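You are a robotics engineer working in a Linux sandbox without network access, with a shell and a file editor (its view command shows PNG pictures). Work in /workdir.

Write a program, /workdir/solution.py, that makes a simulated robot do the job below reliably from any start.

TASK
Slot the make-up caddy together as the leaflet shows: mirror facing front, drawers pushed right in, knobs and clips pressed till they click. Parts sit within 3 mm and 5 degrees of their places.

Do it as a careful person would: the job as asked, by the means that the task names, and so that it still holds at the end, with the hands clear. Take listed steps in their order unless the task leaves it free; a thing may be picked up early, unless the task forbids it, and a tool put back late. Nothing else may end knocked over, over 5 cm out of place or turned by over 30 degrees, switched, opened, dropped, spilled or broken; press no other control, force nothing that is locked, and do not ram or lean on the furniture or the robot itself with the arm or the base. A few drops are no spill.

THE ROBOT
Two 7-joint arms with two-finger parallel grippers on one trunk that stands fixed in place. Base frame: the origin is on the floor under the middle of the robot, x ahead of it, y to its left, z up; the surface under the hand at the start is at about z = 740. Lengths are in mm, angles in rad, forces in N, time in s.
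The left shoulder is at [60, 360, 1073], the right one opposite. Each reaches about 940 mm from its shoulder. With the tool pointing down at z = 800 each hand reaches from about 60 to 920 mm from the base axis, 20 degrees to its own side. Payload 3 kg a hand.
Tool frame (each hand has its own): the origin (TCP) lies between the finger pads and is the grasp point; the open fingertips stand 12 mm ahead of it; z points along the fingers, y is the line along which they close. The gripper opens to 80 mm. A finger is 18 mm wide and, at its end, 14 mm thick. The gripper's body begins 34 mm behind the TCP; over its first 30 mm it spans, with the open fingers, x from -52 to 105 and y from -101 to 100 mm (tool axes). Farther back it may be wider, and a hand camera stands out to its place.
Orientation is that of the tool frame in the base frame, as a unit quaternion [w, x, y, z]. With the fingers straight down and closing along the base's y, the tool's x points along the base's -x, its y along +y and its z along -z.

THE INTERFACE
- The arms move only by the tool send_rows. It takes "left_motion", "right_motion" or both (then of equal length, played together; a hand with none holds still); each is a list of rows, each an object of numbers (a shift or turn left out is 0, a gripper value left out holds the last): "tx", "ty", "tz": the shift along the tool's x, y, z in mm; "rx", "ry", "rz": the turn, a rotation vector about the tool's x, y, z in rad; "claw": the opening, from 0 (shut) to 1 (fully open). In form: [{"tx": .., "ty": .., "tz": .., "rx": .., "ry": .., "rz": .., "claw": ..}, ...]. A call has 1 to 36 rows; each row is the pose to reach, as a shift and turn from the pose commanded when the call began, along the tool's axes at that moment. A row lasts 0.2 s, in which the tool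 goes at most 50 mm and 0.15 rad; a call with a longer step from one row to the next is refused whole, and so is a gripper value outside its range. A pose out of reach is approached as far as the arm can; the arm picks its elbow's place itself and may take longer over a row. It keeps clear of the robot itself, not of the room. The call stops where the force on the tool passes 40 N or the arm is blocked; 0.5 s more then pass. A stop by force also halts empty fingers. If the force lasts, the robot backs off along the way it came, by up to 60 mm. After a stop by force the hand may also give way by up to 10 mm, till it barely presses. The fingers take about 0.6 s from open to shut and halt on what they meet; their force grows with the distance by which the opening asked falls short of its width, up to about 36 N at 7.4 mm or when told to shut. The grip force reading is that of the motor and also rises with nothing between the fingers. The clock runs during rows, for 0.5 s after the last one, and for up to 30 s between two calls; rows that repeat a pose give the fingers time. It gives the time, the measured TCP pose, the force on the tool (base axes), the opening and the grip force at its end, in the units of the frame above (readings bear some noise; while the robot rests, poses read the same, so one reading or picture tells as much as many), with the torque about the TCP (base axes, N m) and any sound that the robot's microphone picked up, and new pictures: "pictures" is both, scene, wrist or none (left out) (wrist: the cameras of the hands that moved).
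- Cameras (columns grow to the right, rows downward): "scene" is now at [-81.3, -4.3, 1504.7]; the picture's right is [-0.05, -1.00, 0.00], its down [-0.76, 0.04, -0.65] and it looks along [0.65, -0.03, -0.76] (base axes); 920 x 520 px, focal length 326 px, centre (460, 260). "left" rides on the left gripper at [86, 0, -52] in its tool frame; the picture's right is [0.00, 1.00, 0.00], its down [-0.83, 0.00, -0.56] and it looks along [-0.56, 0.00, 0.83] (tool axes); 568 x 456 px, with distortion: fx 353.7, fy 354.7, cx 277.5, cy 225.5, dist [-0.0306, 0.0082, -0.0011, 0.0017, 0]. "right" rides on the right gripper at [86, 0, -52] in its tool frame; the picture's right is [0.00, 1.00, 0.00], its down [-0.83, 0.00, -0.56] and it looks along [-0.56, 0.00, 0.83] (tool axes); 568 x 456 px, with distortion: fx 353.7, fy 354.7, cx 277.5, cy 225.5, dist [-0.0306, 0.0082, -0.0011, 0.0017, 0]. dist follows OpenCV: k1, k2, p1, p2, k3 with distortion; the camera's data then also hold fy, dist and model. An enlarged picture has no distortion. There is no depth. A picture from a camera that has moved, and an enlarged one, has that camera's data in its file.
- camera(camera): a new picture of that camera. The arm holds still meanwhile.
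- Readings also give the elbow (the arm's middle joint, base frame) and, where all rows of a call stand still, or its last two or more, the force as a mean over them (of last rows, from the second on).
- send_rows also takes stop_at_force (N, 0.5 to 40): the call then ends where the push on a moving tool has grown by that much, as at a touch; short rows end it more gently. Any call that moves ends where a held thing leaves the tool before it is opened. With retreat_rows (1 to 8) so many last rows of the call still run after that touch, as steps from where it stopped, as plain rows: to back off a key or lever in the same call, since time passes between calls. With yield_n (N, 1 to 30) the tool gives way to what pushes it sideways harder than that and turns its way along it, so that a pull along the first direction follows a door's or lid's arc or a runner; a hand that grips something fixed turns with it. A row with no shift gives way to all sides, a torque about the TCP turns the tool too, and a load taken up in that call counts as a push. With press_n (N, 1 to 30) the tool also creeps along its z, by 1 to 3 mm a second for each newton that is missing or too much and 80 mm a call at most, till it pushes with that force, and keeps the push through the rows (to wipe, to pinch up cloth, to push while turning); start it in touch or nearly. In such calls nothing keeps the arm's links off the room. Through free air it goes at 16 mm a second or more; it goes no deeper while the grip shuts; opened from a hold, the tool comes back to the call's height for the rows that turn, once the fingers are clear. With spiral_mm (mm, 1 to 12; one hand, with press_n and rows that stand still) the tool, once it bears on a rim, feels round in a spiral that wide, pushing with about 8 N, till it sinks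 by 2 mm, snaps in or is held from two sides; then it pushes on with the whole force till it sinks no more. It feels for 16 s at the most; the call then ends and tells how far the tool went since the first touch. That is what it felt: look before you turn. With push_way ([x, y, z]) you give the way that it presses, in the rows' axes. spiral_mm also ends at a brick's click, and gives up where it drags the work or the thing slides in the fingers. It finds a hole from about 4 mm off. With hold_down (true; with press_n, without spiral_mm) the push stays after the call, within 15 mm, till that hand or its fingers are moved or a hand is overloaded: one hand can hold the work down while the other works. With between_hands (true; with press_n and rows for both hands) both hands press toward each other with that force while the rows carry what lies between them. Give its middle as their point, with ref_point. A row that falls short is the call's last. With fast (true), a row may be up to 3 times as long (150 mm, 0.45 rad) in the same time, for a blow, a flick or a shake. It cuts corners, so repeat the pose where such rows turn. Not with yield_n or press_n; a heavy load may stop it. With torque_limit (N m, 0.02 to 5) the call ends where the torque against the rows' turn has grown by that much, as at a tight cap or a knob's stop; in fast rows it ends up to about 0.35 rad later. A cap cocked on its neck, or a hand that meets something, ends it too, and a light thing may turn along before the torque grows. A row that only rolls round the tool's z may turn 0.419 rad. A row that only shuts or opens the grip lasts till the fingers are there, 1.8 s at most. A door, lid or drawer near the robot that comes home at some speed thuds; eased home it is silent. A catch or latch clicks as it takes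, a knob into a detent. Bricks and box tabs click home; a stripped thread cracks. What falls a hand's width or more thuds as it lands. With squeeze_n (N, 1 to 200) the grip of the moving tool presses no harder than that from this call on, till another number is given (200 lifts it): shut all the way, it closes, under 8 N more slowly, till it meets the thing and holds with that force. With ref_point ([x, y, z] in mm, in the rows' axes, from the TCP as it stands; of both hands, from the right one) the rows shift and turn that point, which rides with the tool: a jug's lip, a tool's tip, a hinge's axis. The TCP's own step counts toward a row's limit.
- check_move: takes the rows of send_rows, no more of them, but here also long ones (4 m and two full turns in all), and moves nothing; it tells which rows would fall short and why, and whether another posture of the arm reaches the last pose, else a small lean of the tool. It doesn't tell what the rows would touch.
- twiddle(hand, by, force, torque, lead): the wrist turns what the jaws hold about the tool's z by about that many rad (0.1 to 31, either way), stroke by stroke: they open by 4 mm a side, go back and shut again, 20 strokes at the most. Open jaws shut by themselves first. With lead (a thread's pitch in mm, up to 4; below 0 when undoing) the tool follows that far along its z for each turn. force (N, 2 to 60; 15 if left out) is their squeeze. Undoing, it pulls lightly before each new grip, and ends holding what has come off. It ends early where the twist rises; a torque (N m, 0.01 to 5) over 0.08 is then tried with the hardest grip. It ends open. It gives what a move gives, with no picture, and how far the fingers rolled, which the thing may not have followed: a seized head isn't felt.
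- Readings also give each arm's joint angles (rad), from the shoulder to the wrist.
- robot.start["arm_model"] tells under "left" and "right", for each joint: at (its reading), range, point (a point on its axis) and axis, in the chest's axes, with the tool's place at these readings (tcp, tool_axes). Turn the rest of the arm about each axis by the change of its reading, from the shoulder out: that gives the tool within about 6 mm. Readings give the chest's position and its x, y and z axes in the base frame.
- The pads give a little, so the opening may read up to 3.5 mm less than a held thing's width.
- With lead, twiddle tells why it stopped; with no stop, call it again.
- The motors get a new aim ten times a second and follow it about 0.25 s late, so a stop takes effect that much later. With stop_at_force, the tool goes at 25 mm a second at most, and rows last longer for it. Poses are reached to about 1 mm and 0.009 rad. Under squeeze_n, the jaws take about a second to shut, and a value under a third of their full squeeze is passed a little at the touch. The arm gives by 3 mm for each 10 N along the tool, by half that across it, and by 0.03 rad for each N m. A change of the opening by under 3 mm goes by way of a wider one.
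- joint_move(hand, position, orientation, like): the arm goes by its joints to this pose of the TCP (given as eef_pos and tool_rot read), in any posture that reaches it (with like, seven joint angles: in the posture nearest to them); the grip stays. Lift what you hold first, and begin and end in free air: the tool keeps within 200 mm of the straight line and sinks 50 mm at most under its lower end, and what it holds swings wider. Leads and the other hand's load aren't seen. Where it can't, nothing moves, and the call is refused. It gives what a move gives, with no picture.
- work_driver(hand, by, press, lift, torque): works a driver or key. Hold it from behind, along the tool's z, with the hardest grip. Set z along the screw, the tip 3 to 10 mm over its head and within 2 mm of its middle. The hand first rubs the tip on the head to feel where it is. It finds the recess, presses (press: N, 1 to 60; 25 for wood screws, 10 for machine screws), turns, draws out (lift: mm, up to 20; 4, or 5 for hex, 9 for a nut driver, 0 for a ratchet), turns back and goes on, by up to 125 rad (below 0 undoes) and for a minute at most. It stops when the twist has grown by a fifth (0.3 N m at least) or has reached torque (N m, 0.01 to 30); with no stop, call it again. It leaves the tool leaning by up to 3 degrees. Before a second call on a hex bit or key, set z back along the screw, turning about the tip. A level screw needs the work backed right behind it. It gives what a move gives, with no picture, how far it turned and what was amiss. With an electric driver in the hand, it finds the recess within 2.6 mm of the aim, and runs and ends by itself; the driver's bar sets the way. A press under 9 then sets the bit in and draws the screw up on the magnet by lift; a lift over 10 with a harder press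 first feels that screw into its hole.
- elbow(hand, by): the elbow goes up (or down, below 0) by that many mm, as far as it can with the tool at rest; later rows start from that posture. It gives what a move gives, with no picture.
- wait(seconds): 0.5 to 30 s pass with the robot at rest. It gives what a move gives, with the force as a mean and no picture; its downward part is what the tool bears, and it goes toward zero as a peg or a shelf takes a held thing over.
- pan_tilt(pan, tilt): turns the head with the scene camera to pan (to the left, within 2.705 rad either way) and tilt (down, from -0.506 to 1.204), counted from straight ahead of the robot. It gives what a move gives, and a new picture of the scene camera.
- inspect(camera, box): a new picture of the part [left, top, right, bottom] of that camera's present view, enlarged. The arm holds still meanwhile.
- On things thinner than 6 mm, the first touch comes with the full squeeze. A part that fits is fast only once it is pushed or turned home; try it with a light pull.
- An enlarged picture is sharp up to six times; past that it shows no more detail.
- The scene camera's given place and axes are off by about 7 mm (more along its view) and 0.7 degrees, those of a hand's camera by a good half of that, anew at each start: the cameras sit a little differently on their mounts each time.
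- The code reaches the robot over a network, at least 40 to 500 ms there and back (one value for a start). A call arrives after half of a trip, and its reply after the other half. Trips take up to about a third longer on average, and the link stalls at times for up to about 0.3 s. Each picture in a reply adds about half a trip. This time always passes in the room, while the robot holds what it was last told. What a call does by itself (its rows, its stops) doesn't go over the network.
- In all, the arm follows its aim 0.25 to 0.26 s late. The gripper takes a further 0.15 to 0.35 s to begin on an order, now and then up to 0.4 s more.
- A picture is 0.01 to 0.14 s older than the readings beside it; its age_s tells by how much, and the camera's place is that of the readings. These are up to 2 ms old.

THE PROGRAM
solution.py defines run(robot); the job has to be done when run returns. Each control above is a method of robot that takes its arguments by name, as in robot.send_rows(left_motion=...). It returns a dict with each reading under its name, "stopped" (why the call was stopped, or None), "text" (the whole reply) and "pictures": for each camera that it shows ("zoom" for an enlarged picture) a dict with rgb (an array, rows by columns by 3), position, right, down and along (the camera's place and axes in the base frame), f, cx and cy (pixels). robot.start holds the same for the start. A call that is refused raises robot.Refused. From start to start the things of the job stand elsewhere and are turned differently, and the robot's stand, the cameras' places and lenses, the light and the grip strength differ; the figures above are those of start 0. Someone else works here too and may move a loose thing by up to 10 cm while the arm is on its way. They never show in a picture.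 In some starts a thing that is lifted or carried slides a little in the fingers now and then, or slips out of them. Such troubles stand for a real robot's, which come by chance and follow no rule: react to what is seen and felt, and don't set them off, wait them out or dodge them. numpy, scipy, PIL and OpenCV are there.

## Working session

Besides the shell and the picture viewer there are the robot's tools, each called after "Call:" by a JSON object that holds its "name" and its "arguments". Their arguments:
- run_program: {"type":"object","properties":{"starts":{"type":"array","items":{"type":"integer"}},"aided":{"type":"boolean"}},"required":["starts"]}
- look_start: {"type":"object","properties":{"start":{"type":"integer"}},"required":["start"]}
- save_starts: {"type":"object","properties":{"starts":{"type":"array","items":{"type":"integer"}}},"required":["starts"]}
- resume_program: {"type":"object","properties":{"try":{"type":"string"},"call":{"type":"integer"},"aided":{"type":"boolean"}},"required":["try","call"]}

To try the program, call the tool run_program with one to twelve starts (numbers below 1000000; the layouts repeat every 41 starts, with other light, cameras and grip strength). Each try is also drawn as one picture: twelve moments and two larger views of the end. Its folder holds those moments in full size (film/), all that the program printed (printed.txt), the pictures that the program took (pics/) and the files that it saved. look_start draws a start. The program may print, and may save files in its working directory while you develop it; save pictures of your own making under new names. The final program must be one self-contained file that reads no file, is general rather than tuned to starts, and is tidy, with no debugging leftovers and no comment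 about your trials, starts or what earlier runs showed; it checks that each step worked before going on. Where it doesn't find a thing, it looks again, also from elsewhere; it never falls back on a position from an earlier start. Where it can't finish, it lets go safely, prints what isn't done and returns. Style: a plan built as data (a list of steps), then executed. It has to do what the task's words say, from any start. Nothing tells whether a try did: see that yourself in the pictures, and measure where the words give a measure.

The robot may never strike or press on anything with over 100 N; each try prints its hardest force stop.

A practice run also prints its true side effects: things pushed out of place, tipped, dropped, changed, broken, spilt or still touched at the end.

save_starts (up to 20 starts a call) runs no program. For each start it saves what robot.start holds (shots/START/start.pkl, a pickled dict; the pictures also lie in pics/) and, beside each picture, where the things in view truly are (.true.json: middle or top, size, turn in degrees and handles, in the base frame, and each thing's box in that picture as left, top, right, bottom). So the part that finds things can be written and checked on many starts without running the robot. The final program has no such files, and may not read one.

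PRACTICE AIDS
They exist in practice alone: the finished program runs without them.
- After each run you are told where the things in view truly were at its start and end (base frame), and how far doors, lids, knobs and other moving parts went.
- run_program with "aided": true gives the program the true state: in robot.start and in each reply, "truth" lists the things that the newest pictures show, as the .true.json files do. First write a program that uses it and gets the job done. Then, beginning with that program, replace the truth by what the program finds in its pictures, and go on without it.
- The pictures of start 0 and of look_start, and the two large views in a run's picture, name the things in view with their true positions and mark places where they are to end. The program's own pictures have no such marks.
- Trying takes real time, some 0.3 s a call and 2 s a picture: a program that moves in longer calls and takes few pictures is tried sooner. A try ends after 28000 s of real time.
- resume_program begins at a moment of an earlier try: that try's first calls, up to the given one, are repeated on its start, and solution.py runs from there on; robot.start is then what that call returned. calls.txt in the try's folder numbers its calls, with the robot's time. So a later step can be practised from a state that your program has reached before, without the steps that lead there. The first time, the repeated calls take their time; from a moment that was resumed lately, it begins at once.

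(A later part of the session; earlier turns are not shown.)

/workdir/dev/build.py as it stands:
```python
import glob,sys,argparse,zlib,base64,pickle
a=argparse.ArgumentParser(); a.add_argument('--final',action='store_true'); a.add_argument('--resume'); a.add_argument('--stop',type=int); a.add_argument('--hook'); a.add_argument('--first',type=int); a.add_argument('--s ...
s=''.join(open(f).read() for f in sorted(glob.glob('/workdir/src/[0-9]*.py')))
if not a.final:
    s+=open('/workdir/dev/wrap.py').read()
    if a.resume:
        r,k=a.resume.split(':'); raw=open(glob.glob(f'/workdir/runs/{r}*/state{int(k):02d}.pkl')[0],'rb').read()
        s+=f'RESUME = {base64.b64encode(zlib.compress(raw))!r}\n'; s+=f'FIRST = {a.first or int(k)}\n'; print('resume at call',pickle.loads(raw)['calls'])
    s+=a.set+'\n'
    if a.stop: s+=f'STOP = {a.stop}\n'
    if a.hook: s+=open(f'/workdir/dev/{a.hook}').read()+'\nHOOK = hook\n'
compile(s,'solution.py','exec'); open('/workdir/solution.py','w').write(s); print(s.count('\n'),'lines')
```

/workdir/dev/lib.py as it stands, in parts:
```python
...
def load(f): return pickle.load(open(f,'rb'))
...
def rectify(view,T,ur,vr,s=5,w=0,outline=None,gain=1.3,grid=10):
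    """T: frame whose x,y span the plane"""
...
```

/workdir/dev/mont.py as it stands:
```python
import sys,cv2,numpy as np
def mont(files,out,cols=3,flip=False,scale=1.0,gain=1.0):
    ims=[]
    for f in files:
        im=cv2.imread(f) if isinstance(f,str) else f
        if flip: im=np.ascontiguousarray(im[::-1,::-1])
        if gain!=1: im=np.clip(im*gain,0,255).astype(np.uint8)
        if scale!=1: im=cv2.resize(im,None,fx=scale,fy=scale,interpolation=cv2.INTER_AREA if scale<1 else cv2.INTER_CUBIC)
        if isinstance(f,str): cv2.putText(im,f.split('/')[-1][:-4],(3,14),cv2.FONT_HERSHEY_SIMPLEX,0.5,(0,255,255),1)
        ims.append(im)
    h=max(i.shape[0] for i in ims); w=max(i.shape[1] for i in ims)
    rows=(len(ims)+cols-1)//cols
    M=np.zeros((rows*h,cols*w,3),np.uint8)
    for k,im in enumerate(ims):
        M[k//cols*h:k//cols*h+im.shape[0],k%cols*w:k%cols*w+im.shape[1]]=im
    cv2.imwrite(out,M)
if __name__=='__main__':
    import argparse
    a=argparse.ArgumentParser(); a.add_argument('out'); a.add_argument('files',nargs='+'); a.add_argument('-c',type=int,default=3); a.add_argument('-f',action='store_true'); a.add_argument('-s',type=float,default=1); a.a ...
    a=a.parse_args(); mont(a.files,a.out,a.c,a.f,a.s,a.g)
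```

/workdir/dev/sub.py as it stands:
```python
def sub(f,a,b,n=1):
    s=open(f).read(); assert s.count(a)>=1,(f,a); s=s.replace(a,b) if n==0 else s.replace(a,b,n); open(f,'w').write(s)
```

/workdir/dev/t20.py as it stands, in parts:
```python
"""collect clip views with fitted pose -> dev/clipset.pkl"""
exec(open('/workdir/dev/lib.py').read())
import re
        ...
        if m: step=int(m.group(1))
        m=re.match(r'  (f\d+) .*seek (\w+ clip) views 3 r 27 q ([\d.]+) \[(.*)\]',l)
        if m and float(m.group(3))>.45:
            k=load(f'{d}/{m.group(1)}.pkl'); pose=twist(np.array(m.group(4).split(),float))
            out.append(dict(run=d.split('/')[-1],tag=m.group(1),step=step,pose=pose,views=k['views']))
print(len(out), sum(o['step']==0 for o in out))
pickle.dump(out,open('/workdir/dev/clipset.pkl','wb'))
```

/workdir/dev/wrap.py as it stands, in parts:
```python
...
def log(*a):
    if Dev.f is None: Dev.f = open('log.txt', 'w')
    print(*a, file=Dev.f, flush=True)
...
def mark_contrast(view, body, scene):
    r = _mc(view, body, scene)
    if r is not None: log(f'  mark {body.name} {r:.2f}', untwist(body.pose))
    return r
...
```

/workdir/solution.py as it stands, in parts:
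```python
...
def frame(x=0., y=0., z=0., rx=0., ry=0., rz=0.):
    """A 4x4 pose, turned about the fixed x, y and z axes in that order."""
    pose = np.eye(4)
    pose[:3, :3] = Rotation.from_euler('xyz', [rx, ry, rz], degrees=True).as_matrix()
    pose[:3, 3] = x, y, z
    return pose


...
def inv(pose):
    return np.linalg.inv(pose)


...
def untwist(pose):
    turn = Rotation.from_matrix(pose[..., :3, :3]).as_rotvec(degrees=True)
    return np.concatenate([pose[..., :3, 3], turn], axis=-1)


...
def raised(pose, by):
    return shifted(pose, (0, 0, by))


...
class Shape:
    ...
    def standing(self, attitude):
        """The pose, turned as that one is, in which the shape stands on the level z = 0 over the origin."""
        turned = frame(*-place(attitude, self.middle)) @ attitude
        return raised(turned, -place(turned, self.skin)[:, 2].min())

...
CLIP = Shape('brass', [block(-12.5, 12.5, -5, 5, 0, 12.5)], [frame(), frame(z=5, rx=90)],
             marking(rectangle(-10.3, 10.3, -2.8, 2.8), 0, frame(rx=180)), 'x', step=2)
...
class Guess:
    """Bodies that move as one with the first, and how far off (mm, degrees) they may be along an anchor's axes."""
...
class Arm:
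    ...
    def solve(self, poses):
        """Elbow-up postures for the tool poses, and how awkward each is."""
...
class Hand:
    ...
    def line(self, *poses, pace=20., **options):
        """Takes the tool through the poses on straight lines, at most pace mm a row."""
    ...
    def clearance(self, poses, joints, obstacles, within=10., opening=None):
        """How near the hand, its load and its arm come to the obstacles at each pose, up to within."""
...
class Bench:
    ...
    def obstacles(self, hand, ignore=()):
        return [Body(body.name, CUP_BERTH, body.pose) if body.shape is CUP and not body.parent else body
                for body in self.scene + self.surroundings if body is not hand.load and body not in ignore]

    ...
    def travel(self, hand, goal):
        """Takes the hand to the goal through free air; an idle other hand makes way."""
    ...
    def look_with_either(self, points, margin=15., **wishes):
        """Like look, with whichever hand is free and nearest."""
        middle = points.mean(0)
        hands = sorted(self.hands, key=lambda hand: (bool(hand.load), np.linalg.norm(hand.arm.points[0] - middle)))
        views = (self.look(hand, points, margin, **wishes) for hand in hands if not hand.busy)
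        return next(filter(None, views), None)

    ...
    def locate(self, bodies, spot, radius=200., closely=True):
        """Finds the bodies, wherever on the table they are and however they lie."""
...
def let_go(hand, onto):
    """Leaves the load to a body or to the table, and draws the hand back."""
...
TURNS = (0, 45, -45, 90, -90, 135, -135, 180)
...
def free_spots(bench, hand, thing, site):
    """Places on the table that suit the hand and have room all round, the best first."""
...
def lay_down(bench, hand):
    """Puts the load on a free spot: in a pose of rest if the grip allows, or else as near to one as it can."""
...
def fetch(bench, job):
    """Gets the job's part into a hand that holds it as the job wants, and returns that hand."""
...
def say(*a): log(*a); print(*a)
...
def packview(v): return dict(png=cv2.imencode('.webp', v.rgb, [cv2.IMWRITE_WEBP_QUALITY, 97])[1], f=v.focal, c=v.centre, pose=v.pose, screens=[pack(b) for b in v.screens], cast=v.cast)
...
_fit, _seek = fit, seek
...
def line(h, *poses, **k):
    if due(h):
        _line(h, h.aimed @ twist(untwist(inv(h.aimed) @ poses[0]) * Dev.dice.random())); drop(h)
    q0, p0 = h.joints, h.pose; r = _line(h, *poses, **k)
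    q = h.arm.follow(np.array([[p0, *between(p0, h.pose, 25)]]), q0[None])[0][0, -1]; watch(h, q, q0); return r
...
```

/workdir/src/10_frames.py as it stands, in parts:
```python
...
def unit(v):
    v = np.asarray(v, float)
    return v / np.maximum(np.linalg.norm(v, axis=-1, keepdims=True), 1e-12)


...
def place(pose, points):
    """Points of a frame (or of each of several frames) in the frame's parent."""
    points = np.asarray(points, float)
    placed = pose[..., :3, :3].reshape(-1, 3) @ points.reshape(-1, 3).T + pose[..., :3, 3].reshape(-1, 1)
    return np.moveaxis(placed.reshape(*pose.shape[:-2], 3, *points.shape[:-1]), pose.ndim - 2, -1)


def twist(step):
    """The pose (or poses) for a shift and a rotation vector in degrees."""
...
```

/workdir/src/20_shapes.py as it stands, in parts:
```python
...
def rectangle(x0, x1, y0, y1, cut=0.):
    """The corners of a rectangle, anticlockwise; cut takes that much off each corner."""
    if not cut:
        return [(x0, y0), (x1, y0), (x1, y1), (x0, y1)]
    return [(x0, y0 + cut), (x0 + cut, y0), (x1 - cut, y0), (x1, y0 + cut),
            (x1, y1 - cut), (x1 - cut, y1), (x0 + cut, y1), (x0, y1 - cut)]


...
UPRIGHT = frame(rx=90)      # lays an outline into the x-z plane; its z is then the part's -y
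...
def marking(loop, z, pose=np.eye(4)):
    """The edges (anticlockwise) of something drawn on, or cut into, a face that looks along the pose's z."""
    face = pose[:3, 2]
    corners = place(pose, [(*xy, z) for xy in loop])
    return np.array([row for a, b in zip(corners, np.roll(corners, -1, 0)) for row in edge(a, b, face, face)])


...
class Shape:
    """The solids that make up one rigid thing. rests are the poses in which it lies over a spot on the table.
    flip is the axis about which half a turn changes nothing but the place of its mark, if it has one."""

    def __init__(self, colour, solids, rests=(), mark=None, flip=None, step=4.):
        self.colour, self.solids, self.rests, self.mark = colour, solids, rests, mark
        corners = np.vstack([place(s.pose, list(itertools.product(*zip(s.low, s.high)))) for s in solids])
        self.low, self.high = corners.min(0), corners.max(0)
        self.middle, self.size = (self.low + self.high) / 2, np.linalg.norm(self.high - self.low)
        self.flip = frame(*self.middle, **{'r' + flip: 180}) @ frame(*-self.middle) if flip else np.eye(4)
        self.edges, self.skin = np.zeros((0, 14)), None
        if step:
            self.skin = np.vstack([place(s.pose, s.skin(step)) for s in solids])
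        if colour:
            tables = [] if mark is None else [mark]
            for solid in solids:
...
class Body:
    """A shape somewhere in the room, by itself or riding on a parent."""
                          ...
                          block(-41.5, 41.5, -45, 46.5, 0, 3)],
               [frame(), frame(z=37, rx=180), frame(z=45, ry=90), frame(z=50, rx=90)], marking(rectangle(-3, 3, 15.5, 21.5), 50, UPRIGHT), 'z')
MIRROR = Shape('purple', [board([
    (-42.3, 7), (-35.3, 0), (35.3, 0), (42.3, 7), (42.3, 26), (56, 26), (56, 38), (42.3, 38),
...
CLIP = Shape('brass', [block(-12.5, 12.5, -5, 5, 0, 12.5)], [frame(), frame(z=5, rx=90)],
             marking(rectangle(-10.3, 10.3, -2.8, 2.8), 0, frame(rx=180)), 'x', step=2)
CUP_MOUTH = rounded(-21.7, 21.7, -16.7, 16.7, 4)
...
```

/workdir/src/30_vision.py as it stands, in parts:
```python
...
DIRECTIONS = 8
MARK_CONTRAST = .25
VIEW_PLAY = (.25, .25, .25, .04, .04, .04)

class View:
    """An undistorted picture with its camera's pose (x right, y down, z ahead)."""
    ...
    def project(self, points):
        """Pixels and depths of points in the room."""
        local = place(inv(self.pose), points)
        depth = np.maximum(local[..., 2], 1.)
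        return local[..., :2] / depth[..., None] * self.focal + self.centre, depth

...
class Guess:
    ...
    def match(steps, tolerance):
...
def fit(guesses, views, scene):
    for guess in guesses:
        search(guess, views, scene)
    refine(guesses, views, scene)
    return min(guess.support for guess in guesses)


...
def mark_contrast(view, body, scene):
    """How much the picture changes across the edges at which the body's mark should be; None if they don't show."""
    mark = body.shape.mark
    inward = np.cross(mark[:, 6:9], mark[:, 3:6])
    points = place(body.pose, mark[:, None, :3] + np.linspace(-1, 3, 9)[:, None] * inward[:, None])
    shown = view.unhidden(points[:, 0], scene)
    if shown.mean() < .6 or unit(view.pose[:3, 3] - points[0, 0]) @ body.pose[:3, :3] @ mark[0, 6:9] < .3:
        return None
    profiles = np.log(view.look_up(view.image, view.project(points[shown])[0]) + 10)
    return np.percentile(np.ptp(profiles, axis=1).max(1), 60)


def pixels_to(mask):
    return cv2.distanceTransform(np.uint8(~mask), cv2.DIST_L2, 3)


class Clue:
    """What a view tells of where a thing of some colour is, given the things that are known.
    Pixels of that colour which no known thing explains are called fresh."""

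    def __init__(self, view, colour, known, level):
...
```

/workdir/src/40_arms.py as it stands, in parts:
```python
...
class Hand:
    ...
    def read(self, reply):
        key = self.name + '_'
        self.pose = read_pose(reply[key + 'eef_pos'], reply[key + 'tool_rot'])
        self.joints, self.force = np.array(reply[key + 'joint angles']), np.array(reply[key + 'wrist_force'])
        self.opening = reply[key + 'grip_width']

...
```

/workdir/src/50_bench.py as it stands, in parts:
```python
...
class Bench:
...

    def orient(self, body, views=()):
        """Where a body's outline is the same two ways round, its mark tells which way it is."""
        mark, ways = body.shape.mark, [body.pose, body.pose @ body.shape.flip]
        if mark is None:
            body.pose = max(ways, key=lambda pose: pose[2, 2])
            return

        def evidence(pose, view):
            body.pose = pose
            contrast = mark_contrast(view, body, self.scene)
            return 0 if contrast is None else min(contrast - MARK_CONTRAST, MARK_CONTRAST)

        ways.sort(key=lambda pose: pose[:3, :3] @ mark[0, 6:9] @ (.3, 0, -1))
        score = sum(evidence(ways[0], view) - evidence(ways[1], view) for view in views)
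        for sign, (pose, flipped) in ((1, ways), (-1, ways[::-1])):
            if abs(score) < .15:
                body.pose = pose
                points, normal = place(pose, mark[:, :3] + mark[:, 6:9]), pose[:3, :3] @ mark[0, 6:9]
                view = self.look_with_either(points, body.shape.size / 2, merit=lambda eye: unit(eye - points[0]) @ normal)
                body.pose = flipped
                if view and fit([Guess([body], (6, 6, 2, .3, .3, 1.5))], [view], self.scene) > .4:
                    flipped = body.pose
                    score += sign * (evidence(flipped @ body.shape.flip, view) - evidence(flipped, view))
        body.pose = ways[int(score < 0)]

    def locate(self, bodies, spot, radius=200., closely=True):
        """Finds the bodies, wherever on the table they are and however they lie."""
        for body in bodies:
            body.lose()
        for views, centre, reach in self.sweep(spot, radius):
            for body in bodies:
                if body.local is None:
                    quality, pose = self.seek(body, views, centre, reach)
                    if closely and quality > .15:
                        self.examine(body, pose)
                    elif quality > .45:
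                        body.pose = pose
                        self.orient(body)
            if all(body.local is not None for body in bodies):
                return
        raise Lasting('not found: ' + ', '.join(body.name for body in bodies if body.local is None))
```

Call:
{"name": "run_program", "arguments": {"starts": [26,3,8,12], "aided": true}}

```text
start 26: the program ran to its end; ended at 376 s after 177 calls; force stops 0; side effects: none; picture: runs/030_start26/film.png
truly, at the start (base frame, mm): caddy base middle [516.0, -21.0, 746.0], turned -153.0 degrees; sloping side wall middle [578.0, 238.0, 792.0], turned -90.0 degrees; left post wall middle [578.0, 152.0, 830.0], turned -90.0 degrees; sloping side wall middle [578.0, 196.0, 792.0], turned -90.0 degrees; right post wall middle [578.0, 115.0, 830.0], turned -90.0 degrees; pocket front middle [701.0, 240.0, 772.0], turned 90.0 degrees; pocket divider middle [746.0, 240.0, 782.0], turned 90.0 degrees; pocket front middle [701.0, 144.0, 772.0], turned -90.0 degrees; pocket divider middle [746.0, 144.0, 782.0], turned -90.0 degrees; arched mirror middle [790.0, 192.0, 783.0], turned -90.0 degrees; long back board middle [793.0, -75.0, 788.0], turned -90.0 degrees; drawer shelf middle [726.0, -290.0, 758.0], turned -90.0 degrees; window board middle [724.0, -427.0, 758.0], turned -90.0 degrees; small drawer middle [593.0, -310.0, 759.0], turned -90.0 degrees; small drawer middle [597.0, -437.0, 759.0], turned -92.0 degrees; brush cup middle [427.0, 288.0, 790.0], turned 81.0 degrees
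truly, at the end (base frame, mm): caddy base middle [516.0, -21.0, 746.0], turned -153.0 degrees; sloping side wall middle [578.0, 238.0, 792.0], turned -90.0 degrees; left post wall middle [578.0, 152.0, 830.0], turned -90.0 degrees; sloping side wall middle [578.0, 196.0, 792.0], turned -90.0 degrees; right post wall middle [578.0, 115.0, 830.0], turned -90.0 degrees; pocket front middle [701.0, 240.0, 772.0], turned 90.0 degrees; pocket divider middle [746.0, 240.0, 782.0], turned 90.0 degrees; pocket front middle [701.0, 144.0, 772.0], turned -90.0 degrees; pocket divider middle [746.0, 144.0, 782.0], turned -90.0 degrees; arched mirror middle [790.0, 192.0, 783.0], turned -90.0 degrees; long back board middle [793.0, -75.0, 788.0], turned -90.0 degrees; drawer shelf middle [726.0, -290.0, 758.0], turned -90.0 degrees; window board middle [724.0, -427.0, 758.0], turned -90.0 degrees; small drawer middle [593.0, -310.0, 759.0], turned -90.0 degrees; small drawer middle [597.0, -437.0, 759.0], turned -92.0 degrees; brush cup middle [427.0, 288.0, 790.0], turned 81.0 degrees
turned 90 False [ 591.84 -239.46  739.99    0.     -0.      2.35]
turned 180 False [ 591.6  -239.31  739.62    0.1     0.12    0.85]
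The caddy is assembled.

start 3: the program ran to its end; ended at 416 s after 179 calls; force stops 0; side effects: none; picture: runs/030_start3/film.png
truly, at the start (base frame, mm): caddy base middle [437.0, -99.0, 746.0], turned -3.0 degrees; sloping side wall middle [578.0, 138.0, 792.0], turned -90.0 degrees; left post wall middle [578.0, 52.0, 830.0], turned -90.0 degrees; sloping side wall middle [578.0, 96.0, 792.0], turned -90.0 degrees; right post wall middle [578.0, 15.0, 830.0], turned -90.0 degrees; pocket front middle [701.0, 140.0, 772.0], turned 90.0 degrees; pocket divider middle [746.0, 140.0, 782.0], turned 90.0 degrees; pocket front middle [701.0, 44.0, 772.0], turned -90.0 degrees; pocket divider middle [746.0, 44.0, 782.0], turned -90.0 degrees; arched mirror middle [790.0, 92.0, 783.0], turned -90.0 degrees; long back board middle [793.0, -175.0, 788.0], turned -90.0 degrees; drawer shelf middle [726.0, -390.0, 758.0], turned -90.0 degrees; window board middle [724.0, -527.0, 758.0], turned -90.0 degrees; small drawer middle [524.0, -303.0, 759.0], turned -103.0 degrees; small drawer middle [508.0, -445.0, 759.0], turned -125.0 degrees; brush cup middle [546.0, 277.0, 790.0], turned -138.0 degrees
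truly, at the end (base frame, mm): caddy base middle [437.0, -99.0, 746.0], turned -3.0 degrees; sloping side wall middle [578.0, 138.0, 792.0], turned -90.0 degrees; left post wall middle [578.0, 52.0, 830.0], turned -90.0 degrees; sloping side wall middle [578.0, 96.0, 792.0], turned -90.0 degrees; right post wall middle [578.0, 15.0, 830.0], turned -90.0 degrees; pocket front middle [701.0, 140.0, 772.0], turned 90.0 degrees; pocket divider middle [746.0, 140.0, 782.0], turned 90.0 degrees; pocket front middle [701.0, 44.0, 772.0], turned -90.0 degrees; pocket divider middle [746.0, 44.0, 782.0], turned -90.0 degrees; arched mirror middle [790.0, 92.0, 783.0], turned -90.0 degrees; long back board middle [793.0, -175.0, 788.0], turned -90.0 degrees; drawer shelf middle [726.0, -390.0, 758.0], turned -90.0 degrees; window board middle [724.0, -527.0, 758.0], turned -90.0 degrees; small drawer middle [524.0, -303.0, 759.0], turned -103.0 degrees; small drawer middle [508.0, -445.0, 759.0], turned -125.0 degrees; brush cup middle [546.0, 277.0, 790.0], turned -138.0 degrees
turned 90 False [ 668.43 -207.55  740.31    0.     -0.   -119.9 ]
turned 180 False [ 668.35 -207.51  740.07    0.07   -0.22 -120.1 ]
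The caddy is assembled.

start 8: the program ran to its end; ended at 405 s after 171 calls; force stops 0; side effects: none; picture: runs/030_start8/film.png
truly, at the start (base frame, mm): caddy base middle [487.0, -68.0, 746.0], turned -123.0 degrees; sloping side wall middle [578.0, 238.0, 792.0], turned -90.0 degrees; left post wall middle [578.0, 152.0, 830.0], turned -90.0 degrees; sloping side wall middle [578.0, 196.0, 792.0], turned -90.0 degrees; right post wall middle [578.0, 115.0, 830.0], turned -90.0 degrees; pocket front middle [701.0, 240.0, 772.0], turned 90.0 degrees; pocket divider middle [746.0, 240.0, 782.0], turned 90.0 degrees; pocket front middle [701.0, 144.0, 772.0], turned -90.0 degrees; pocket divider middle [746.0, 144.0, 782.0], turned -90.0 degrees; arched mirror middle [790.0, 192.0, 783.0], turned -90.0 degrees; long back board middle [793.0, -75.0, 788.0], turned -90.0 degrees; drawer shelf middle [730.0, -302.0, 754.0], turned -94.0 degrees; window board middle [728.0, -430.0, 758.0], turned -87.0 degrees; small drawer middle [530.0, -279.0, 759.0], turned -93.0 degrees; small drawer middle [502.0, -420.0, 759.0], turned -60.0 degrees; brush cup middle [547.0, 300.0, 790.0], turned -162.0 degrees
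truly, at the end (base frame, mm): caddy base middle [487.0, -68.0, 746.0], turned -123.0 degrees; sloping side wall middle [578.0, 238.0, 792.0], turned -90.0 degrees; left post wall middle [578.0, 152.0, 830.0], turned -90.0 degrees; sloping side wall middle [578.0, 196.0, 792.0], turned -90.0 degrees; right post wall middle [578.0, 115.0, 830.0], turned -90.0 degrees; pocket front middle [701.0, 240.0, 772.0], turned 90.0 degrees; pocket divider middle [746.0, 240.0, 782.0], turned 90.0 degrees; pocket front middle [701.0, 144.0, 772.0], turned -90.0 degrees; pocket divider middle [746.0, 144.0, 782.0], turned -90.0 degrees; arched mirror middle [790.0, 192.0, 783.0], turned -90.0 degrees; long back board middle [793.0, -75.0, 788.0], turned -90.0 degrees; drawer shelf middle [730.0, -302.0, 754.0], turned -94.0 degrees; window board middle [728.0, -430.0, 758.0], turned -87.0 degrees; small drawer middle [530.0, -279.0, 759.0], turned -93.0 degrees; small drawer middle [502.0, -420.0, 759.0], turned -60.0 degrees; brush cup middle [547.0, 300.0, 790.0], turned -162.0 degrees
turned 90 False [638.17  36.65 739.96  -0.    -0.   -30.38]
turned 180 False [638.29  36.12 739.59  -0.1   -0.1  -30.2 ]
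The caddy is assembled.

start 12: the program ran to its end; ended at 355 s after 169 calls; force stops 0; side effects: none; picture: runs/030_start12/film.png
truly, at the start (base frame, mm): caddy base middle [477.0, -44.0, 746.0], turned -38.0 degrees; sloping side wall middle [578.0, 238.0, 792.0], turned -90.0 degrees; left post wall middle [578.0, 152.0, 830.0], turned -90.0 degrees; sloping side wall middle [578.0, 196.0, 792.0], turned -90.0 degrees; right post wall middle [578.0, 115.0, 830.0], turned -90.0 degrees; pocket front middle [701.0, 240.0, 772.0], turned 90.0 degrees; pocket divider middle [746.0, 240.0, 782.0], turned 90.0 degrees; pocket front middle [701.0, 144.0, 772.0], turned -90.0 degrees; pocket divider middle [746.0, 144.0, 782.0], turned -90.0 degrees; arched mirror middle [790.0, 192.0, 783.0], turned -90.0 degrees; long back board middle [793.0, -75.0, 788.0], turned -90.0 degrees; drawer shelf middle [726.0, -290.0, 758.0], turned -90.0 degrees; window board middle [724.0, -427.0, 758.0], turned -90.0 degrees; small drawer middle [596.0, -262.0, 759.0], turned -56.0 degrees; small drawer middle [529.0, -463.0, 759.0], turned -70.0 degrees; brush cup middle [681.0, 346.0, 790.0], turned 104.0 degrees
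truly, at the end (base frame, mm): caddy base middle [477.0, -44.0, 746.0], turned -38.0 degrees; sloping side wall middle [578.0, 238.0, 792.0], turned -90.0 degrees; left post wall middle [578.0, 152.0, 830.0], turned -90.0 degrees; sloping side wall middle [578.0, 196.0, 792.0], turned -90.0 degrees; right post wall middle [578.0, 115.0, 830.0], turned -90.0 degrees; pocket front middle [701.0, 240.0, 772.0], turned 90.0 degrees; pocket divider middle [746.0, 240.0, 782.0], turned 90.0 degrees; pocket front middle [701.0, 144.0, 772.0], turned -90.0 degrees; pocket divider middle [746.0, 144.0, 782.0], turned -90.0 degrees; arched mirror middle [790.0, 192.0, 783.0], turned -90.0 degrees; long back board middle [793.0, -75.0, 788.0], turned -90.0 degrees; drawer shelf middle [726.0, -290.0, 758.0], turned -90.0 degrees; window board middle [724.0, -427.0, 758.0], turned -90.0 degrees; small drawer middle [596.0, -262.0, 759.0], turned -56.0 degrees; small drawer middle [529.0, -463.0, 759.0], turned -70.0 degrees; brush cup middle [681.0, 346.0, 790.0], turned 104.0 degrees
turned 90 False [ 702.44 -192.72  739.42   -1.75   -1.57  -27.4 ]
turned 180 False [ 701.95 -193.08  739.3    -1.7    -1.67  -26.27]
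The caddy is assembled.
```

```bash
cd /workdir; cat > dev/h_clip.py <<'E'
def hook(bench):
    out = []
    thing = bench['left clip']
    def shots(label):
        for k in range(3):
            views = []
            for heads, slope in (((-150, -120), 56), ((-60, -30), 40), ((0, 30), 75), ((60, 90), 56), ((150, 180), 40), ((-90, 90), 85), ((-90, -120), 30), ((0, -30), 48), ((120, 90), 40))[k::3]:
                v = bench.look_with_either(thing.points, 25, headings=heads, slopes=(slope,), distances=(245,))
                if v: views.append(v)
            if views:
                _fit([Guess([thing], (1, 1, .3, .3, .3, 1))], views, bench.scene)
                out.append(dict(label=label, pose=thing.pose, views=[packview(v) for v in views]))
        pickle.dump(out, open('clipshots.pkl', 'wb'))
    bench.orient = lambda body, views=(): None
    thing.pose = thing.pose @ CLIP.flip
    hand = fetch(bench, bench.jobs['left clip'])
    lay_down(bench, hand)
    say('turned', untwist(thing.pose)); shots('up')
    thing.pose = max([thing.pose, thing.pose @ CLIP.flip], key=lambda p: p[2, 2])
    hand = fetch(bench, bench.jobs['left clip'])
    spots = [spot @ frame(rz=turn) for spot in free_spots(bench, hand, thing, bench['base'].pose) for turn in TURNS]
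    goals = np.array([raised(s @ CLIP.standing(frame(rx=r)), 16) for s in spots for r in (62, -62)])
    joints, awkward = hand.arm.solve(goals @ inv(thing.local))
    awkward[hand.clearance(goals @ inv(thing.local), joints, bench.obstacles(hand), 3, hand.grasp.opening) < 1.2] = np.inf
    goal = goals[awkward.argmin()]; tool = goal @ inv(thing.local)
    bench.travel(hand, raised(tool, 40)); hand.line(tool); let_go(hand, None)
    bench.locate([thing], goal[:3, 3], 120)
    say('turned', untwist(thing.pose)); shots('side')
E
python dev/build.py --stop 1 --hook h_clip.py && tail -3 solution.py
```

```text
2917 lines
    say('turned', untwist(thing.pose)); shots('side')

HOOK = hook
```

Call:
{"name": "run_program", "arguments": {"starts": [26,3,12], "aided": true}}

```text
start 26: the program ran to its end; ended at 1126 s after 608 calls; force stops 0; side effects: none; picture: runs/031_start26/film.png
truly, at the start (base frame, mm): caddy base middle [516.0, -21.0, 746.0], turned -153.0 degrees; sloping side wall middle [578.0, 238.0, 792.0], turned -90.0 degrees; left post wall middle [578.0, 152.0, 830.0], turned -90.0 degrees; sloping side wall middle [578.0, 196.0, 792.0], turned -90.0 degrees; right post wall middle [578.0, 115.0, 830.0], turned -90.0 degrees; pocket front middle [701.0, 240.0, 772.0], turned 90.0 degrees; pocket divider middle [746.0, 240.0, 782.0], turned 90.0 degrees; pocket front middle [701.0, 144.0, 772.0], turned -90.0 degrees; pocket divider middle [746.0, 144.0, 782.0], turned -90.0 degrees; arched mirror middle [790.0, 192.0, 783.0], turned -90.0 degrees; long back board middle [793.0, -75.0, 788.0], turned -90.0 degrees; drawer shelf middle [726.0, -290.0, 758.0], turned -90.0 degrees; window board middle [724.0, -427.0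, 758.0], turned -90.0 degrees; small drawer middle [593.0, -310.0, 759.0], turned -90.0 degrees; small drawer middle [597.0, -437.0, 759.0], turned -92.0 degrees; brush cup middle [427.0, 288.0, 790.0], turned 81.0 degrees
truly, at the end (base frame, mm): caddy base middle [427.0, -27.0, 746.0], turned -153.0 degrees; sloping side wall middle [578.0, 238.0, 792.0], turned -90.0 degrees; left post wall middle [578.0, 152.0, 830.0], turned -90.0 degrees; sloping side wall middle [578.0, 196.0, 792.0], turned -90.0 degrees; right post wall middle [578.0, 115.0, 830.0], turned -90.0 degrees; pocket front middle [701.0, 240.0, 772.0], turned 90.0 degrees; pocket divider middle [746.0, 240.0, 782.0], turned 90.0 degrees; pocket front middle [701.0, 144.0, 772.0], turned -90.0 degrees; pocket divider middle [746.0, 144.0, 782.0], turned -90.0 degrees; arched mirror middle [790.0, 192.0, 783.0], turned -90.0 degrees; long back board middle [793.0, -75.0, 788.0], turned -90.0 degrees; drawer shelf middle [726.0, -290.0, 758.0], turned -90.0 degrees; window board middle [724.0, -427.0, 758.0], turned -90.0 degrees; small drawer middle [593.0, -310.0, 759.0], turned -90.0 degrees; small drawer middle [597.0, -437.0, 759.0], turned -92.0 degrees; brush cup middle [427.0, 288.0, 790.0], turned 81.0 degrees
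turned [ 611.28 -160.37  740.19    0.     -0.01   89.55]
hook: there is no free way for the right hand.
turned [ 610.08  360.86  751.93  -67.26 -164.14    8.55]
hook: there is no free way for the left hand.
turned [608.65 361.17 752.18 127.86 125.99  -1.33]
hook: there is no free way for the left hand.
turned [669.61 380.74 752.37  -0.39 174.54   0.44]
hook: there is no free way for the left hand.
turned [ 669.52  380.27  752.1   -66.45 -166.86    1.36]
turned [546.71 339.4  738.02  -2.51   1.46 -45.15]
The caddy is assembled.

start 3: the program ran to its end; ended at 498 s after 245 calls; force stops 0; side effects: none; picture: runs/031_start3/film.png
truly, at the start (base frame, mm): caddy base middle [437.0, -99.0, 746.0], turned -3.0 degrees; sloping side wall middle [578.0, 138.0, 792.0], turned -90.0 degrees; left post wall middle [578.0, 52.0, 830.0], turned -90.0 degrees; sloping side wall middle [578.0, 96.0, 792.0], turned -90.0 degrees; right post wall middle [578.0, 15.0, 830.0], turned -90.0 degrees; pocket front middle [701.0, 140.0, 772.0], turned 90.0 degrees; pocket divider middle [746.0, 140.0, 782.0], turned 90.0 degrees; pocket front middle [701.0, 44.0, 772.0], turned -90.0 degrees; pocket divider middle [746.0, 44.0, 782.0], turned -90.0 degrees; arched mirror middle [790.0, 92.0, 783.0], turned -90.0 degrees; long back board middle [793.0, -175.0, 788.0], turned -90.0 degrees; drawer shelf middle [726.0, -390.0, 758.0], turned -90.0 degrees; window board middle [724.0, -527.0, 758.0], turned -90.0 degrees; small drawer middle [524.0, -303.0, 759.0], turned -103.0 degrees; small drawer middle [508.0, -445.0, 759.0], turned -125.0 degrees; brush cup middle [546.0, 277.0, 790.0], turned -138.0 degrees
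truly, at the end (base frame, mm): caddy base middle [437.0, -99.0, 746.0], turned -3.0 degrees; sloping side wall middle [578.0, 138.0, 792.0], turned -90.0 degrees; left post wall middle [578.0, 52.0, 830.0], turned -90.0 degrees; sloping side wall middle [578.0, 96.0, 792.0], turned -90.0 degrees; right post wall middle [578.0, 15.0, 830.0], turned -90.0 degrees; pocket front middle [701.0, 140.0, 772.0], turned 90.0 degrees; pocket divider middle [746.0, 140.0, 782.0], turned 90.0 degrees; pocket front middle [701.0, 44.0, 772.0], turned -90.0 degrees; pocket divider middle [746.0, 44.0, 782.0], turned -90.0 degrees; arched mirror middle [790.0, 92.0, 783.0], turned -90.0 degrees; long back board middle [793.0, -175.0, 788.0], turned -90.0 degrees; drawer shelf middle [726.0, -390.0, 758.0], turned -90.0 degrees; window board middle [724.0, -527.0, 758.0], turned -90.0 degrees; small drawer middle [512.0, -324.0, 759.0], turned -111.0 degrees; small drawer middle [508.0, -445.0, 759.0], turned -125.0 degrees; brush cup middle [546.0, 277.0, 790.0], turned -138.0 degrees
turned [ 650.02 -120.14  739.76    0.77   -0.45  -89.82]
turned [ 630.09 -181.53  745.4    84.59  -36.29  -36.29]
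The caddy is assembled.

start 12: the program ran to its end; ended at 433 s after 243 calls; force stops 0; side effects: none; picture: runs/031_start12/film.png
truly, at the start (base frame, mm): caddy base middle [477.0, -44.0, 746.0], turned -38.0 degrees; sloping side wall middle [578.0, 238.0, 792.0], turned -90.0 degrees; left post wall middle [578.0, 152.0, 830.0], turned -90.0 degrees; sloping side wall middle [578.0, 196.0, 792.0], turned -90.0 degrees; right post wall middle [578.0, 115.0, 830.0], turned -90.0 degrees; pocket front middle [701.0, 240.0, 772.0], turned 90.0 degrees; pocket divider middle [746.0, 240.0, 782.0], turned 90.0 degrees; pocket front middle [701.0, 144.0, 772.0], turned -90.0 degrees; pocket divider middle [746.0, 144.0, 782.0], turned -90.0 degrees; arched mirror middle [790.0, 192.0, 783.0], turned -90.0 degrees; long back board middle [793.0, -75.0, 788.0], turned -90.0 degrees; drawer shelf middle [726.0, -290.0, 758.0], turned -90.0 degrees; window board middle [724.0, -427.0, 758.0], turned -90.0 degrees; small drawer middle [596.0, -262.0, 759.0], turned -56.0 degrees; small drawer middle [529.0, -463.0, 759.0], turned -70.0 degrees; brush cup middle [681.0, 346.0, 790.0], turned 104.0 degrees
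truly, at the end (base frame, mm): caddy base middle [477.0, -44.0, 746.0], turned -38.0 degrees; sloping side wall middle [578.0, 238.0, 792.0], turned -90.0 degrees; left post wall middle [578.0, 152.0, 830.0], turned -90.0 degrees; sloping side wall middle [578.0, 196.0, 792.0], turned -90.0 degrees; right post wall middle [578.0, 115.0, 830.0], turned -90.0 degrees; pocket front middle [701.0, 240.0, 772.0], turned 90.0 degrees; pocket divider middle [746.0, 240.0, 782.0], turned 90.0 degrees; pocket front middle [701.0, 144.0, 772.0], turned -90.0 degrees; pocket divider middle [746.0, 144.0, 782.0], turned -90.0 degrees; arched mirror middle [790.0, 192.0, 783.0], turned -90.0 degrees; long back board middle [793.0, -75.0, 788.0], turned -90.0 degrees; drawer shelf middle [726.0, -290.0, 758.0], turned -90.0 degrees; window board middle [724.0, -427.0, 758.0], turned -90.0 degrees; small drawer middle [596.0, -262.0, 759.0], turned -56.0 degrees; small drawer middle [529.0, -463.0, 759.0], turned -70.0 degrees; brush cup middle [681.0, 346.0, 790.0], turned 104.0 degrees
turned [ 670.6  -140.06  739.37    1.93    1.79 -134.95]
turned [ 401.73 -370.49  751.68 -165.58   70.48   -0.06]
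The caddy is assembled.
```

```bash
cd /workdir; cat > dev/t21.py <<'E'
exec(open('/workdir/dev/lib.py').read())
import re
S=load('/workdir/dev/clipset.pkl')
N0=len(S)
for f in sorted(glob.glob('/workdir/runs/03[01]*/clipshots.pkl')):
    for o in load(f): S.append(dict(o,step=-1,run=f.split('/')[3]))
for lg in sorted(glob.glob('/workdir/runs/031*/log.txt')):
    d=lg[:-8]; step=0
    for l in open(lg):
        if l.startswith('== step 1'): step=-1
        m=re.match(r'  (f\d+) .*seek (\w+ clip) views 3 r 27 q ([\d.]+) \[(.*)\]',l)
        if m and float(m.group(3))>.45: S.append(dict(run=d.split('/')[-1],step=step,pose=twist(np.array(m.group(4).split(),float)),views=load(f'{d}/{m.group(1)}.pkl')['views']))
def mk(v): return View(dict(rgb=cv2.imdecode(v['png'],1),f=v['f'],cx=v['c'][0],cy=v['c'][1]),v['pose'],(),v['cast'])
items=[]
for n,o in enumerate(S):
    for j,v in enumerate(o['views']):
        V=mk(v)
        for w,pose in enumerate((o['pose'],o['pose']@CLIP.flip)):
            b=Body('c',CLIP,pose); c=mark_contrast(V,b,[b])
            if c is not None:
                im=rectify(V,pose,(-15,15),(-7.5,7.5),s=4,grid=0,gain=1.3)
                u,vv=np.meshgrid(np.arange(-15,15.01,.125),np.arange(-7.5,7.51,.125))
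                rect=cv2.remap(V.image,V.project(place(pose,np.stack([u,vv,0*u],-1)))[0].astype('f'),None,cv2.INTER_LINEAR)
                items.append(dict(n=n,j=j,w=w,c=c,im=im,rect=rect.astype('f2'),step=o['step'],eye=unit(place(inv(pose),V.pose[:3,3]))))
pickle.dump(items,open('/workdir/dev/clipitems.pkl','wb'))
print(len(items))
order=[k for k in range(len(items)) if items[k]['step']<0 and items[k]['n']>=N0+24]
ims=[]
for k in order:
    it=items[k]; im=np.vstack([np.zeros((14,120,3),np.uint8),it['im']]); cv2.putText(im,f"{k} {it['c']:.2f} {-it['eye'][2]:.2f}",(1,11),0,.4,(255,255,255),1); ims.append(im)
while len(ims)%12: ims.append(0*im)
cv2.imwrite('/workdir/pics/sheet.png',np.vstack([np.hstack(ims[k:k+12]) for k in range(0,len(ims),12)]))
E
python dev/t21.py
```

```text
398
```

View /workdir/pics/sheet.png

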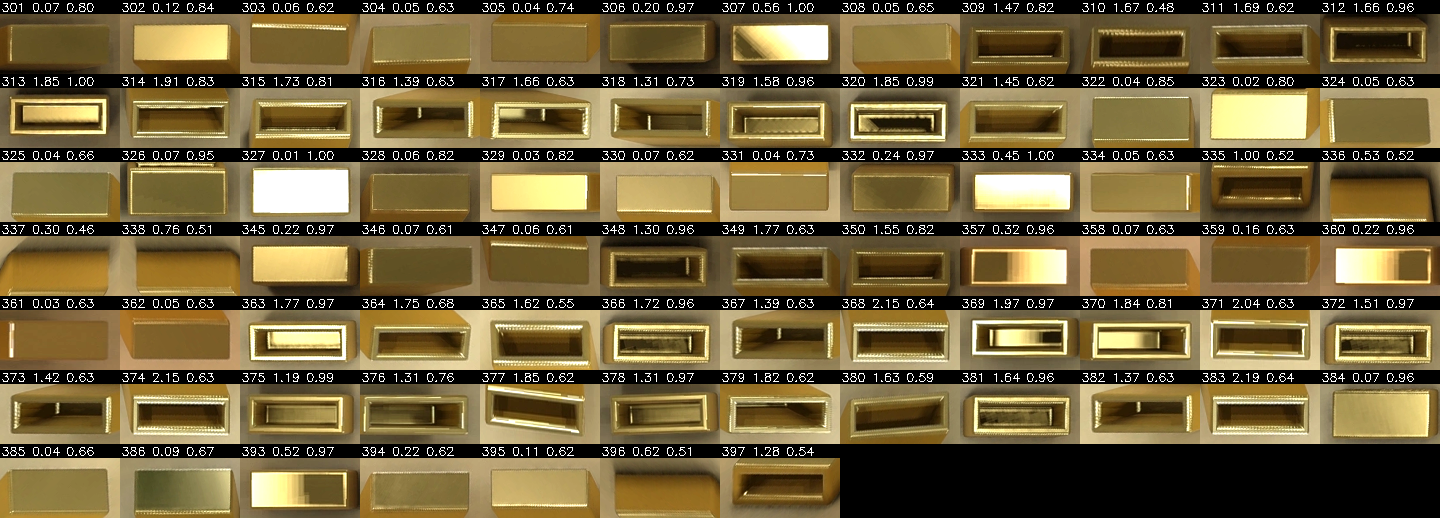

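```bash
cd /workdir; cat > dev/t22.py <<'E'
exec(open('/workdir/dev/lib.py').read())
I=load('/workdir/dev/clipitems.pkl')
mark=CLIP.mark; inward=np.cross(mark[:,6:9],mark[:,3:6])
pos=np.array([it['c']>=.99 for it in I])
for rng in ((-1,3),(-.5,3),(0,3)):
  for pc in (25,35,45,60):
    vals=[]
    for it in I:
        v=[]
        for off in ((0,0),(.5,.5),(-.5,-.5)):
            P=mark[:,None,:2]+np.linspace(*rng,9)[:,None]*inward[:,None,:2]+off
            px=np.int32(np.round((P+[15,7.5])/.125))
            pr=np.log(it['rect'].astype('f')[px[...,1],px[...,0]]+10)
            v.append(np.percentile(np.ptp(pr,axis=1).max(1),pc))
        vals.append(v)
    vals=np.array(vals)
    print(rng,pc,'neg',np.percentile(vals[~pos],[50,90,97,99,100]),'pos',np.percentile(vals[pos],[0,3,10,50]))
E
python dev/t22.py
```

```text
(-1, 3) 25 neg [0.04 0.12 0.18 0.25 0.37] pos [0.51 0.63 0.77 1.23]
(-1, 3) 35 neg [0.05 0.15 0.23 0.31 0.47] pos [0.57 0.67 0.9  1.32]
(-1, 3) 45 neg [0.06 0.19 0.32 0.41 0.69] pos [0.68 0.82 1.04 1.4 ]
(-1, 3) 60 neg [0.11 0.38 0.65 0.78 1.73] pos [0.82 0.99 1.19 1.59]
(-0.5, 3) 25 neg [0.03 0.08 0.13 0.15 0.34] pos [0.31 0.41 0.57 0.89]
(-0.5, 3) 35 neg [0.04 0.09 0.15 0.2  0.34] pos [0.45 0.5  0.62 1.01]
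(-0.5, 3) 45 neg [0.04 0.12 0.19 0.26 0.42] pos [0.49 0.68 0.79 1.17]
(-0.5, 3) 60 neg [0.05 0.2  0.34 0.42 0.75] pos [0.74 0.86 1.01 1.44]
(0, 3) 25 neg [0.03 0.06 0.1  0.12 0.29] pos [0.23 0.3  0.36 0.56]
(0, 3) 35 neg [0.03 0.07 0.11 0.14 0.3 ] pos [0.3  0.35 0.42 0.65]
(0, 3) 45 neg [0.03 0.08 0.13 0.2  0.31] pos [0.35 0.47 0.57 0.76]
(0, 3) 60 neg [0.04 0.11 0.22 0.28 0.37] pos [0.61 0.75 0.8  1.12]
```

```bash
cd /workdir; cp -r src src_bak_0330; python - <<'E'
exec(open('dev/sub.py').read())
sub('src/20_shapes.py','''    flip is the axis about which half a turn changes nothing but the place of its mark, if it has one."""

    def __init__(self, colour, solids, rests=(), mark=None, flip=None, step=4.):
        self.colour, self.solids, self.rests, self.mark = colour, solids, rests, mark
''','''    flip is the axis about which half a turn changes nothing but the place of its mark, if it has one.
    A face counts as marked if it shows more than the given contrast."""

    def __init__(self, colour, solids, rests=(), mark=None, flip=None, contrast=.25, step=4.):
        self.colour, self.solids, self.rests, self.mark, self.contrast = colour, solids, rests, mark, contrast
''')
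sub('src/20_shapes.py',"frame(rx=180)), 'x', step=2)","frame(rx=180)), 'x', contrast=.8, step=2)")
sub('src/20_shapes.py','''               [frame(), frame(z=37, rx=180), frame(z=45, ry=90), frame(z=50, rx=90)], marking(rectangle(-3, 3, 15.5, 21.5), 50, UPRIGHT), 'z')''','''               [frame(), frame(z=37, rx=180), frame(z=45, ry=90), frame(z=50, rx=90)],
               marking(rectangle(-3, 3, 15.5, 21.5), 50, UPRIGHT), 'z')''')
sub('src/30_vision.py','MARK_CONTRAST = .25\n','')
sub('src/30_vision.py','''    return np.percentile(np.ptp(profiles, axis=1).max(1), 60)
''','''    return np.percentile(np.ptp(profiles, axis=1).max(1), 60)


def way_round(body, views, scene):
    """How much the views speak for the body's pose and against the flipped one; a face in a view counts up to 1."""
    local, score = body.local, 0.
    for sign, body.local in ((-1, local @ body.shape.flip), (1, local)):
        contrasts = [mark_contrast(view, body, scene) for view in views]
        score += sign * sum(min(c / body.shape.contrast - 1, 1) for c in contrasts if c is not None)
    return score
''')
s=open('src/50_bench.py').read()
a=s.index('    def orient('); b=s.index('    def locate(')
s=s[:a]+'''    def orient(self, body, views=(), sure=.6):
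        """Where a body's outline is the same two ways round, its mark tells which way it is.
        Its faces are looked at one by one until the pictures are that sure."""
        mark, ways = body.shape.mark, [body.pose, body.pose @ body.shape.flip]
        if mark is None:
            body.pose = max(ways, key=lambda pose: pose[2, 2])
            return
        ways.sort(key=lambda pose: pose[:3, :3] @ mark[0, 6:9] @ (.3, 0, -1))
        body.pose = ways[0]
        score = way_round(body, views, self.scene)
        for sign, (pose, flipped) in ((1, ways), (-1, ways[::-1])):
            if abs(score) < sure:
                body.pose = pose
                points, normal = place(pose, mark[:, :3] + mark[:, 6:9]), pose[:3, :3] @ mark[0, 6:9]
                view = self.look_with_either(points, body.shape.size / 2, merit=lambda eye: unit(eye - points[0]) @ normal)
                body.pose = flipped
                if view and fit([Guess([body], (6, 6, 2, .3, .3, 1.5))], [view], self.scene) > .4:
                    score -= sign * way_round(body, [view], self.scene)
        body.pose = ways[int(score < 0)]

'''+s[b:]
open('src/50_bench.py','w').write(s)
E
grep -n "def unpack\|def scene_of\|def mkview" dev/*.py | head; sed -n 1,25p dev/t17.py | cut -c1-220
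```

```text
dev/lev.py:2:def unpack(t):
import sys
STARTS=[int(a) for a in sys.argv[1:]]; sys.argv=sys.argv[:1]
exec(open('/workdir/dev/dry.py').read())
_put=Fake.put; ST={}
def put(s,h,pose,q):
    _put(s,h,pose,q)
    if q[5]<.35 or q[3]>2.75: k=(s.label,h); o=ST.get(k,(9,0)); ST[k]=(min(o[0],q[5]),max(o[1],q[3]))
Fake.put=put
_j=Hand.jump
def jump(h,pose,q):
    P=h.arm.forward(np.linspace(h.joints,q,30))[0][:,:3,3]; d=P[-1]-P[0]; t=np.clip((P-P[0])@d/(d@d+1e-9),0,1)
    off=np.linalg.norm(P-P[0]-t[:,None]*d,axis=1).max(); sink=min(P[0,2],P[-1,2])-P[:,2].min()
    if off>170 or sink>35: builtins.print(f'   swing {R.label} {h.name} off {off:.0f} sink {sink:.0f}',h.joints,q)
    _j(h,pose,q)
Hand.jump=jump
for n in STARTS:
    begin(n); ST.clear(); builtins.print('== start',n)
    for label,action,*args in PLAN[1:]:
        R.label=label
        try: action(B,*args)
        except Trouble as e: builtins.print('TROUBLE',label,e); break
    builtins.print('  ',' | '.join(f'{k[0]} {k[1][0]} j6 {v[0]:.2f} j4 {v[1]:.2f}' for k,v in ST.items()),flush=True)
```

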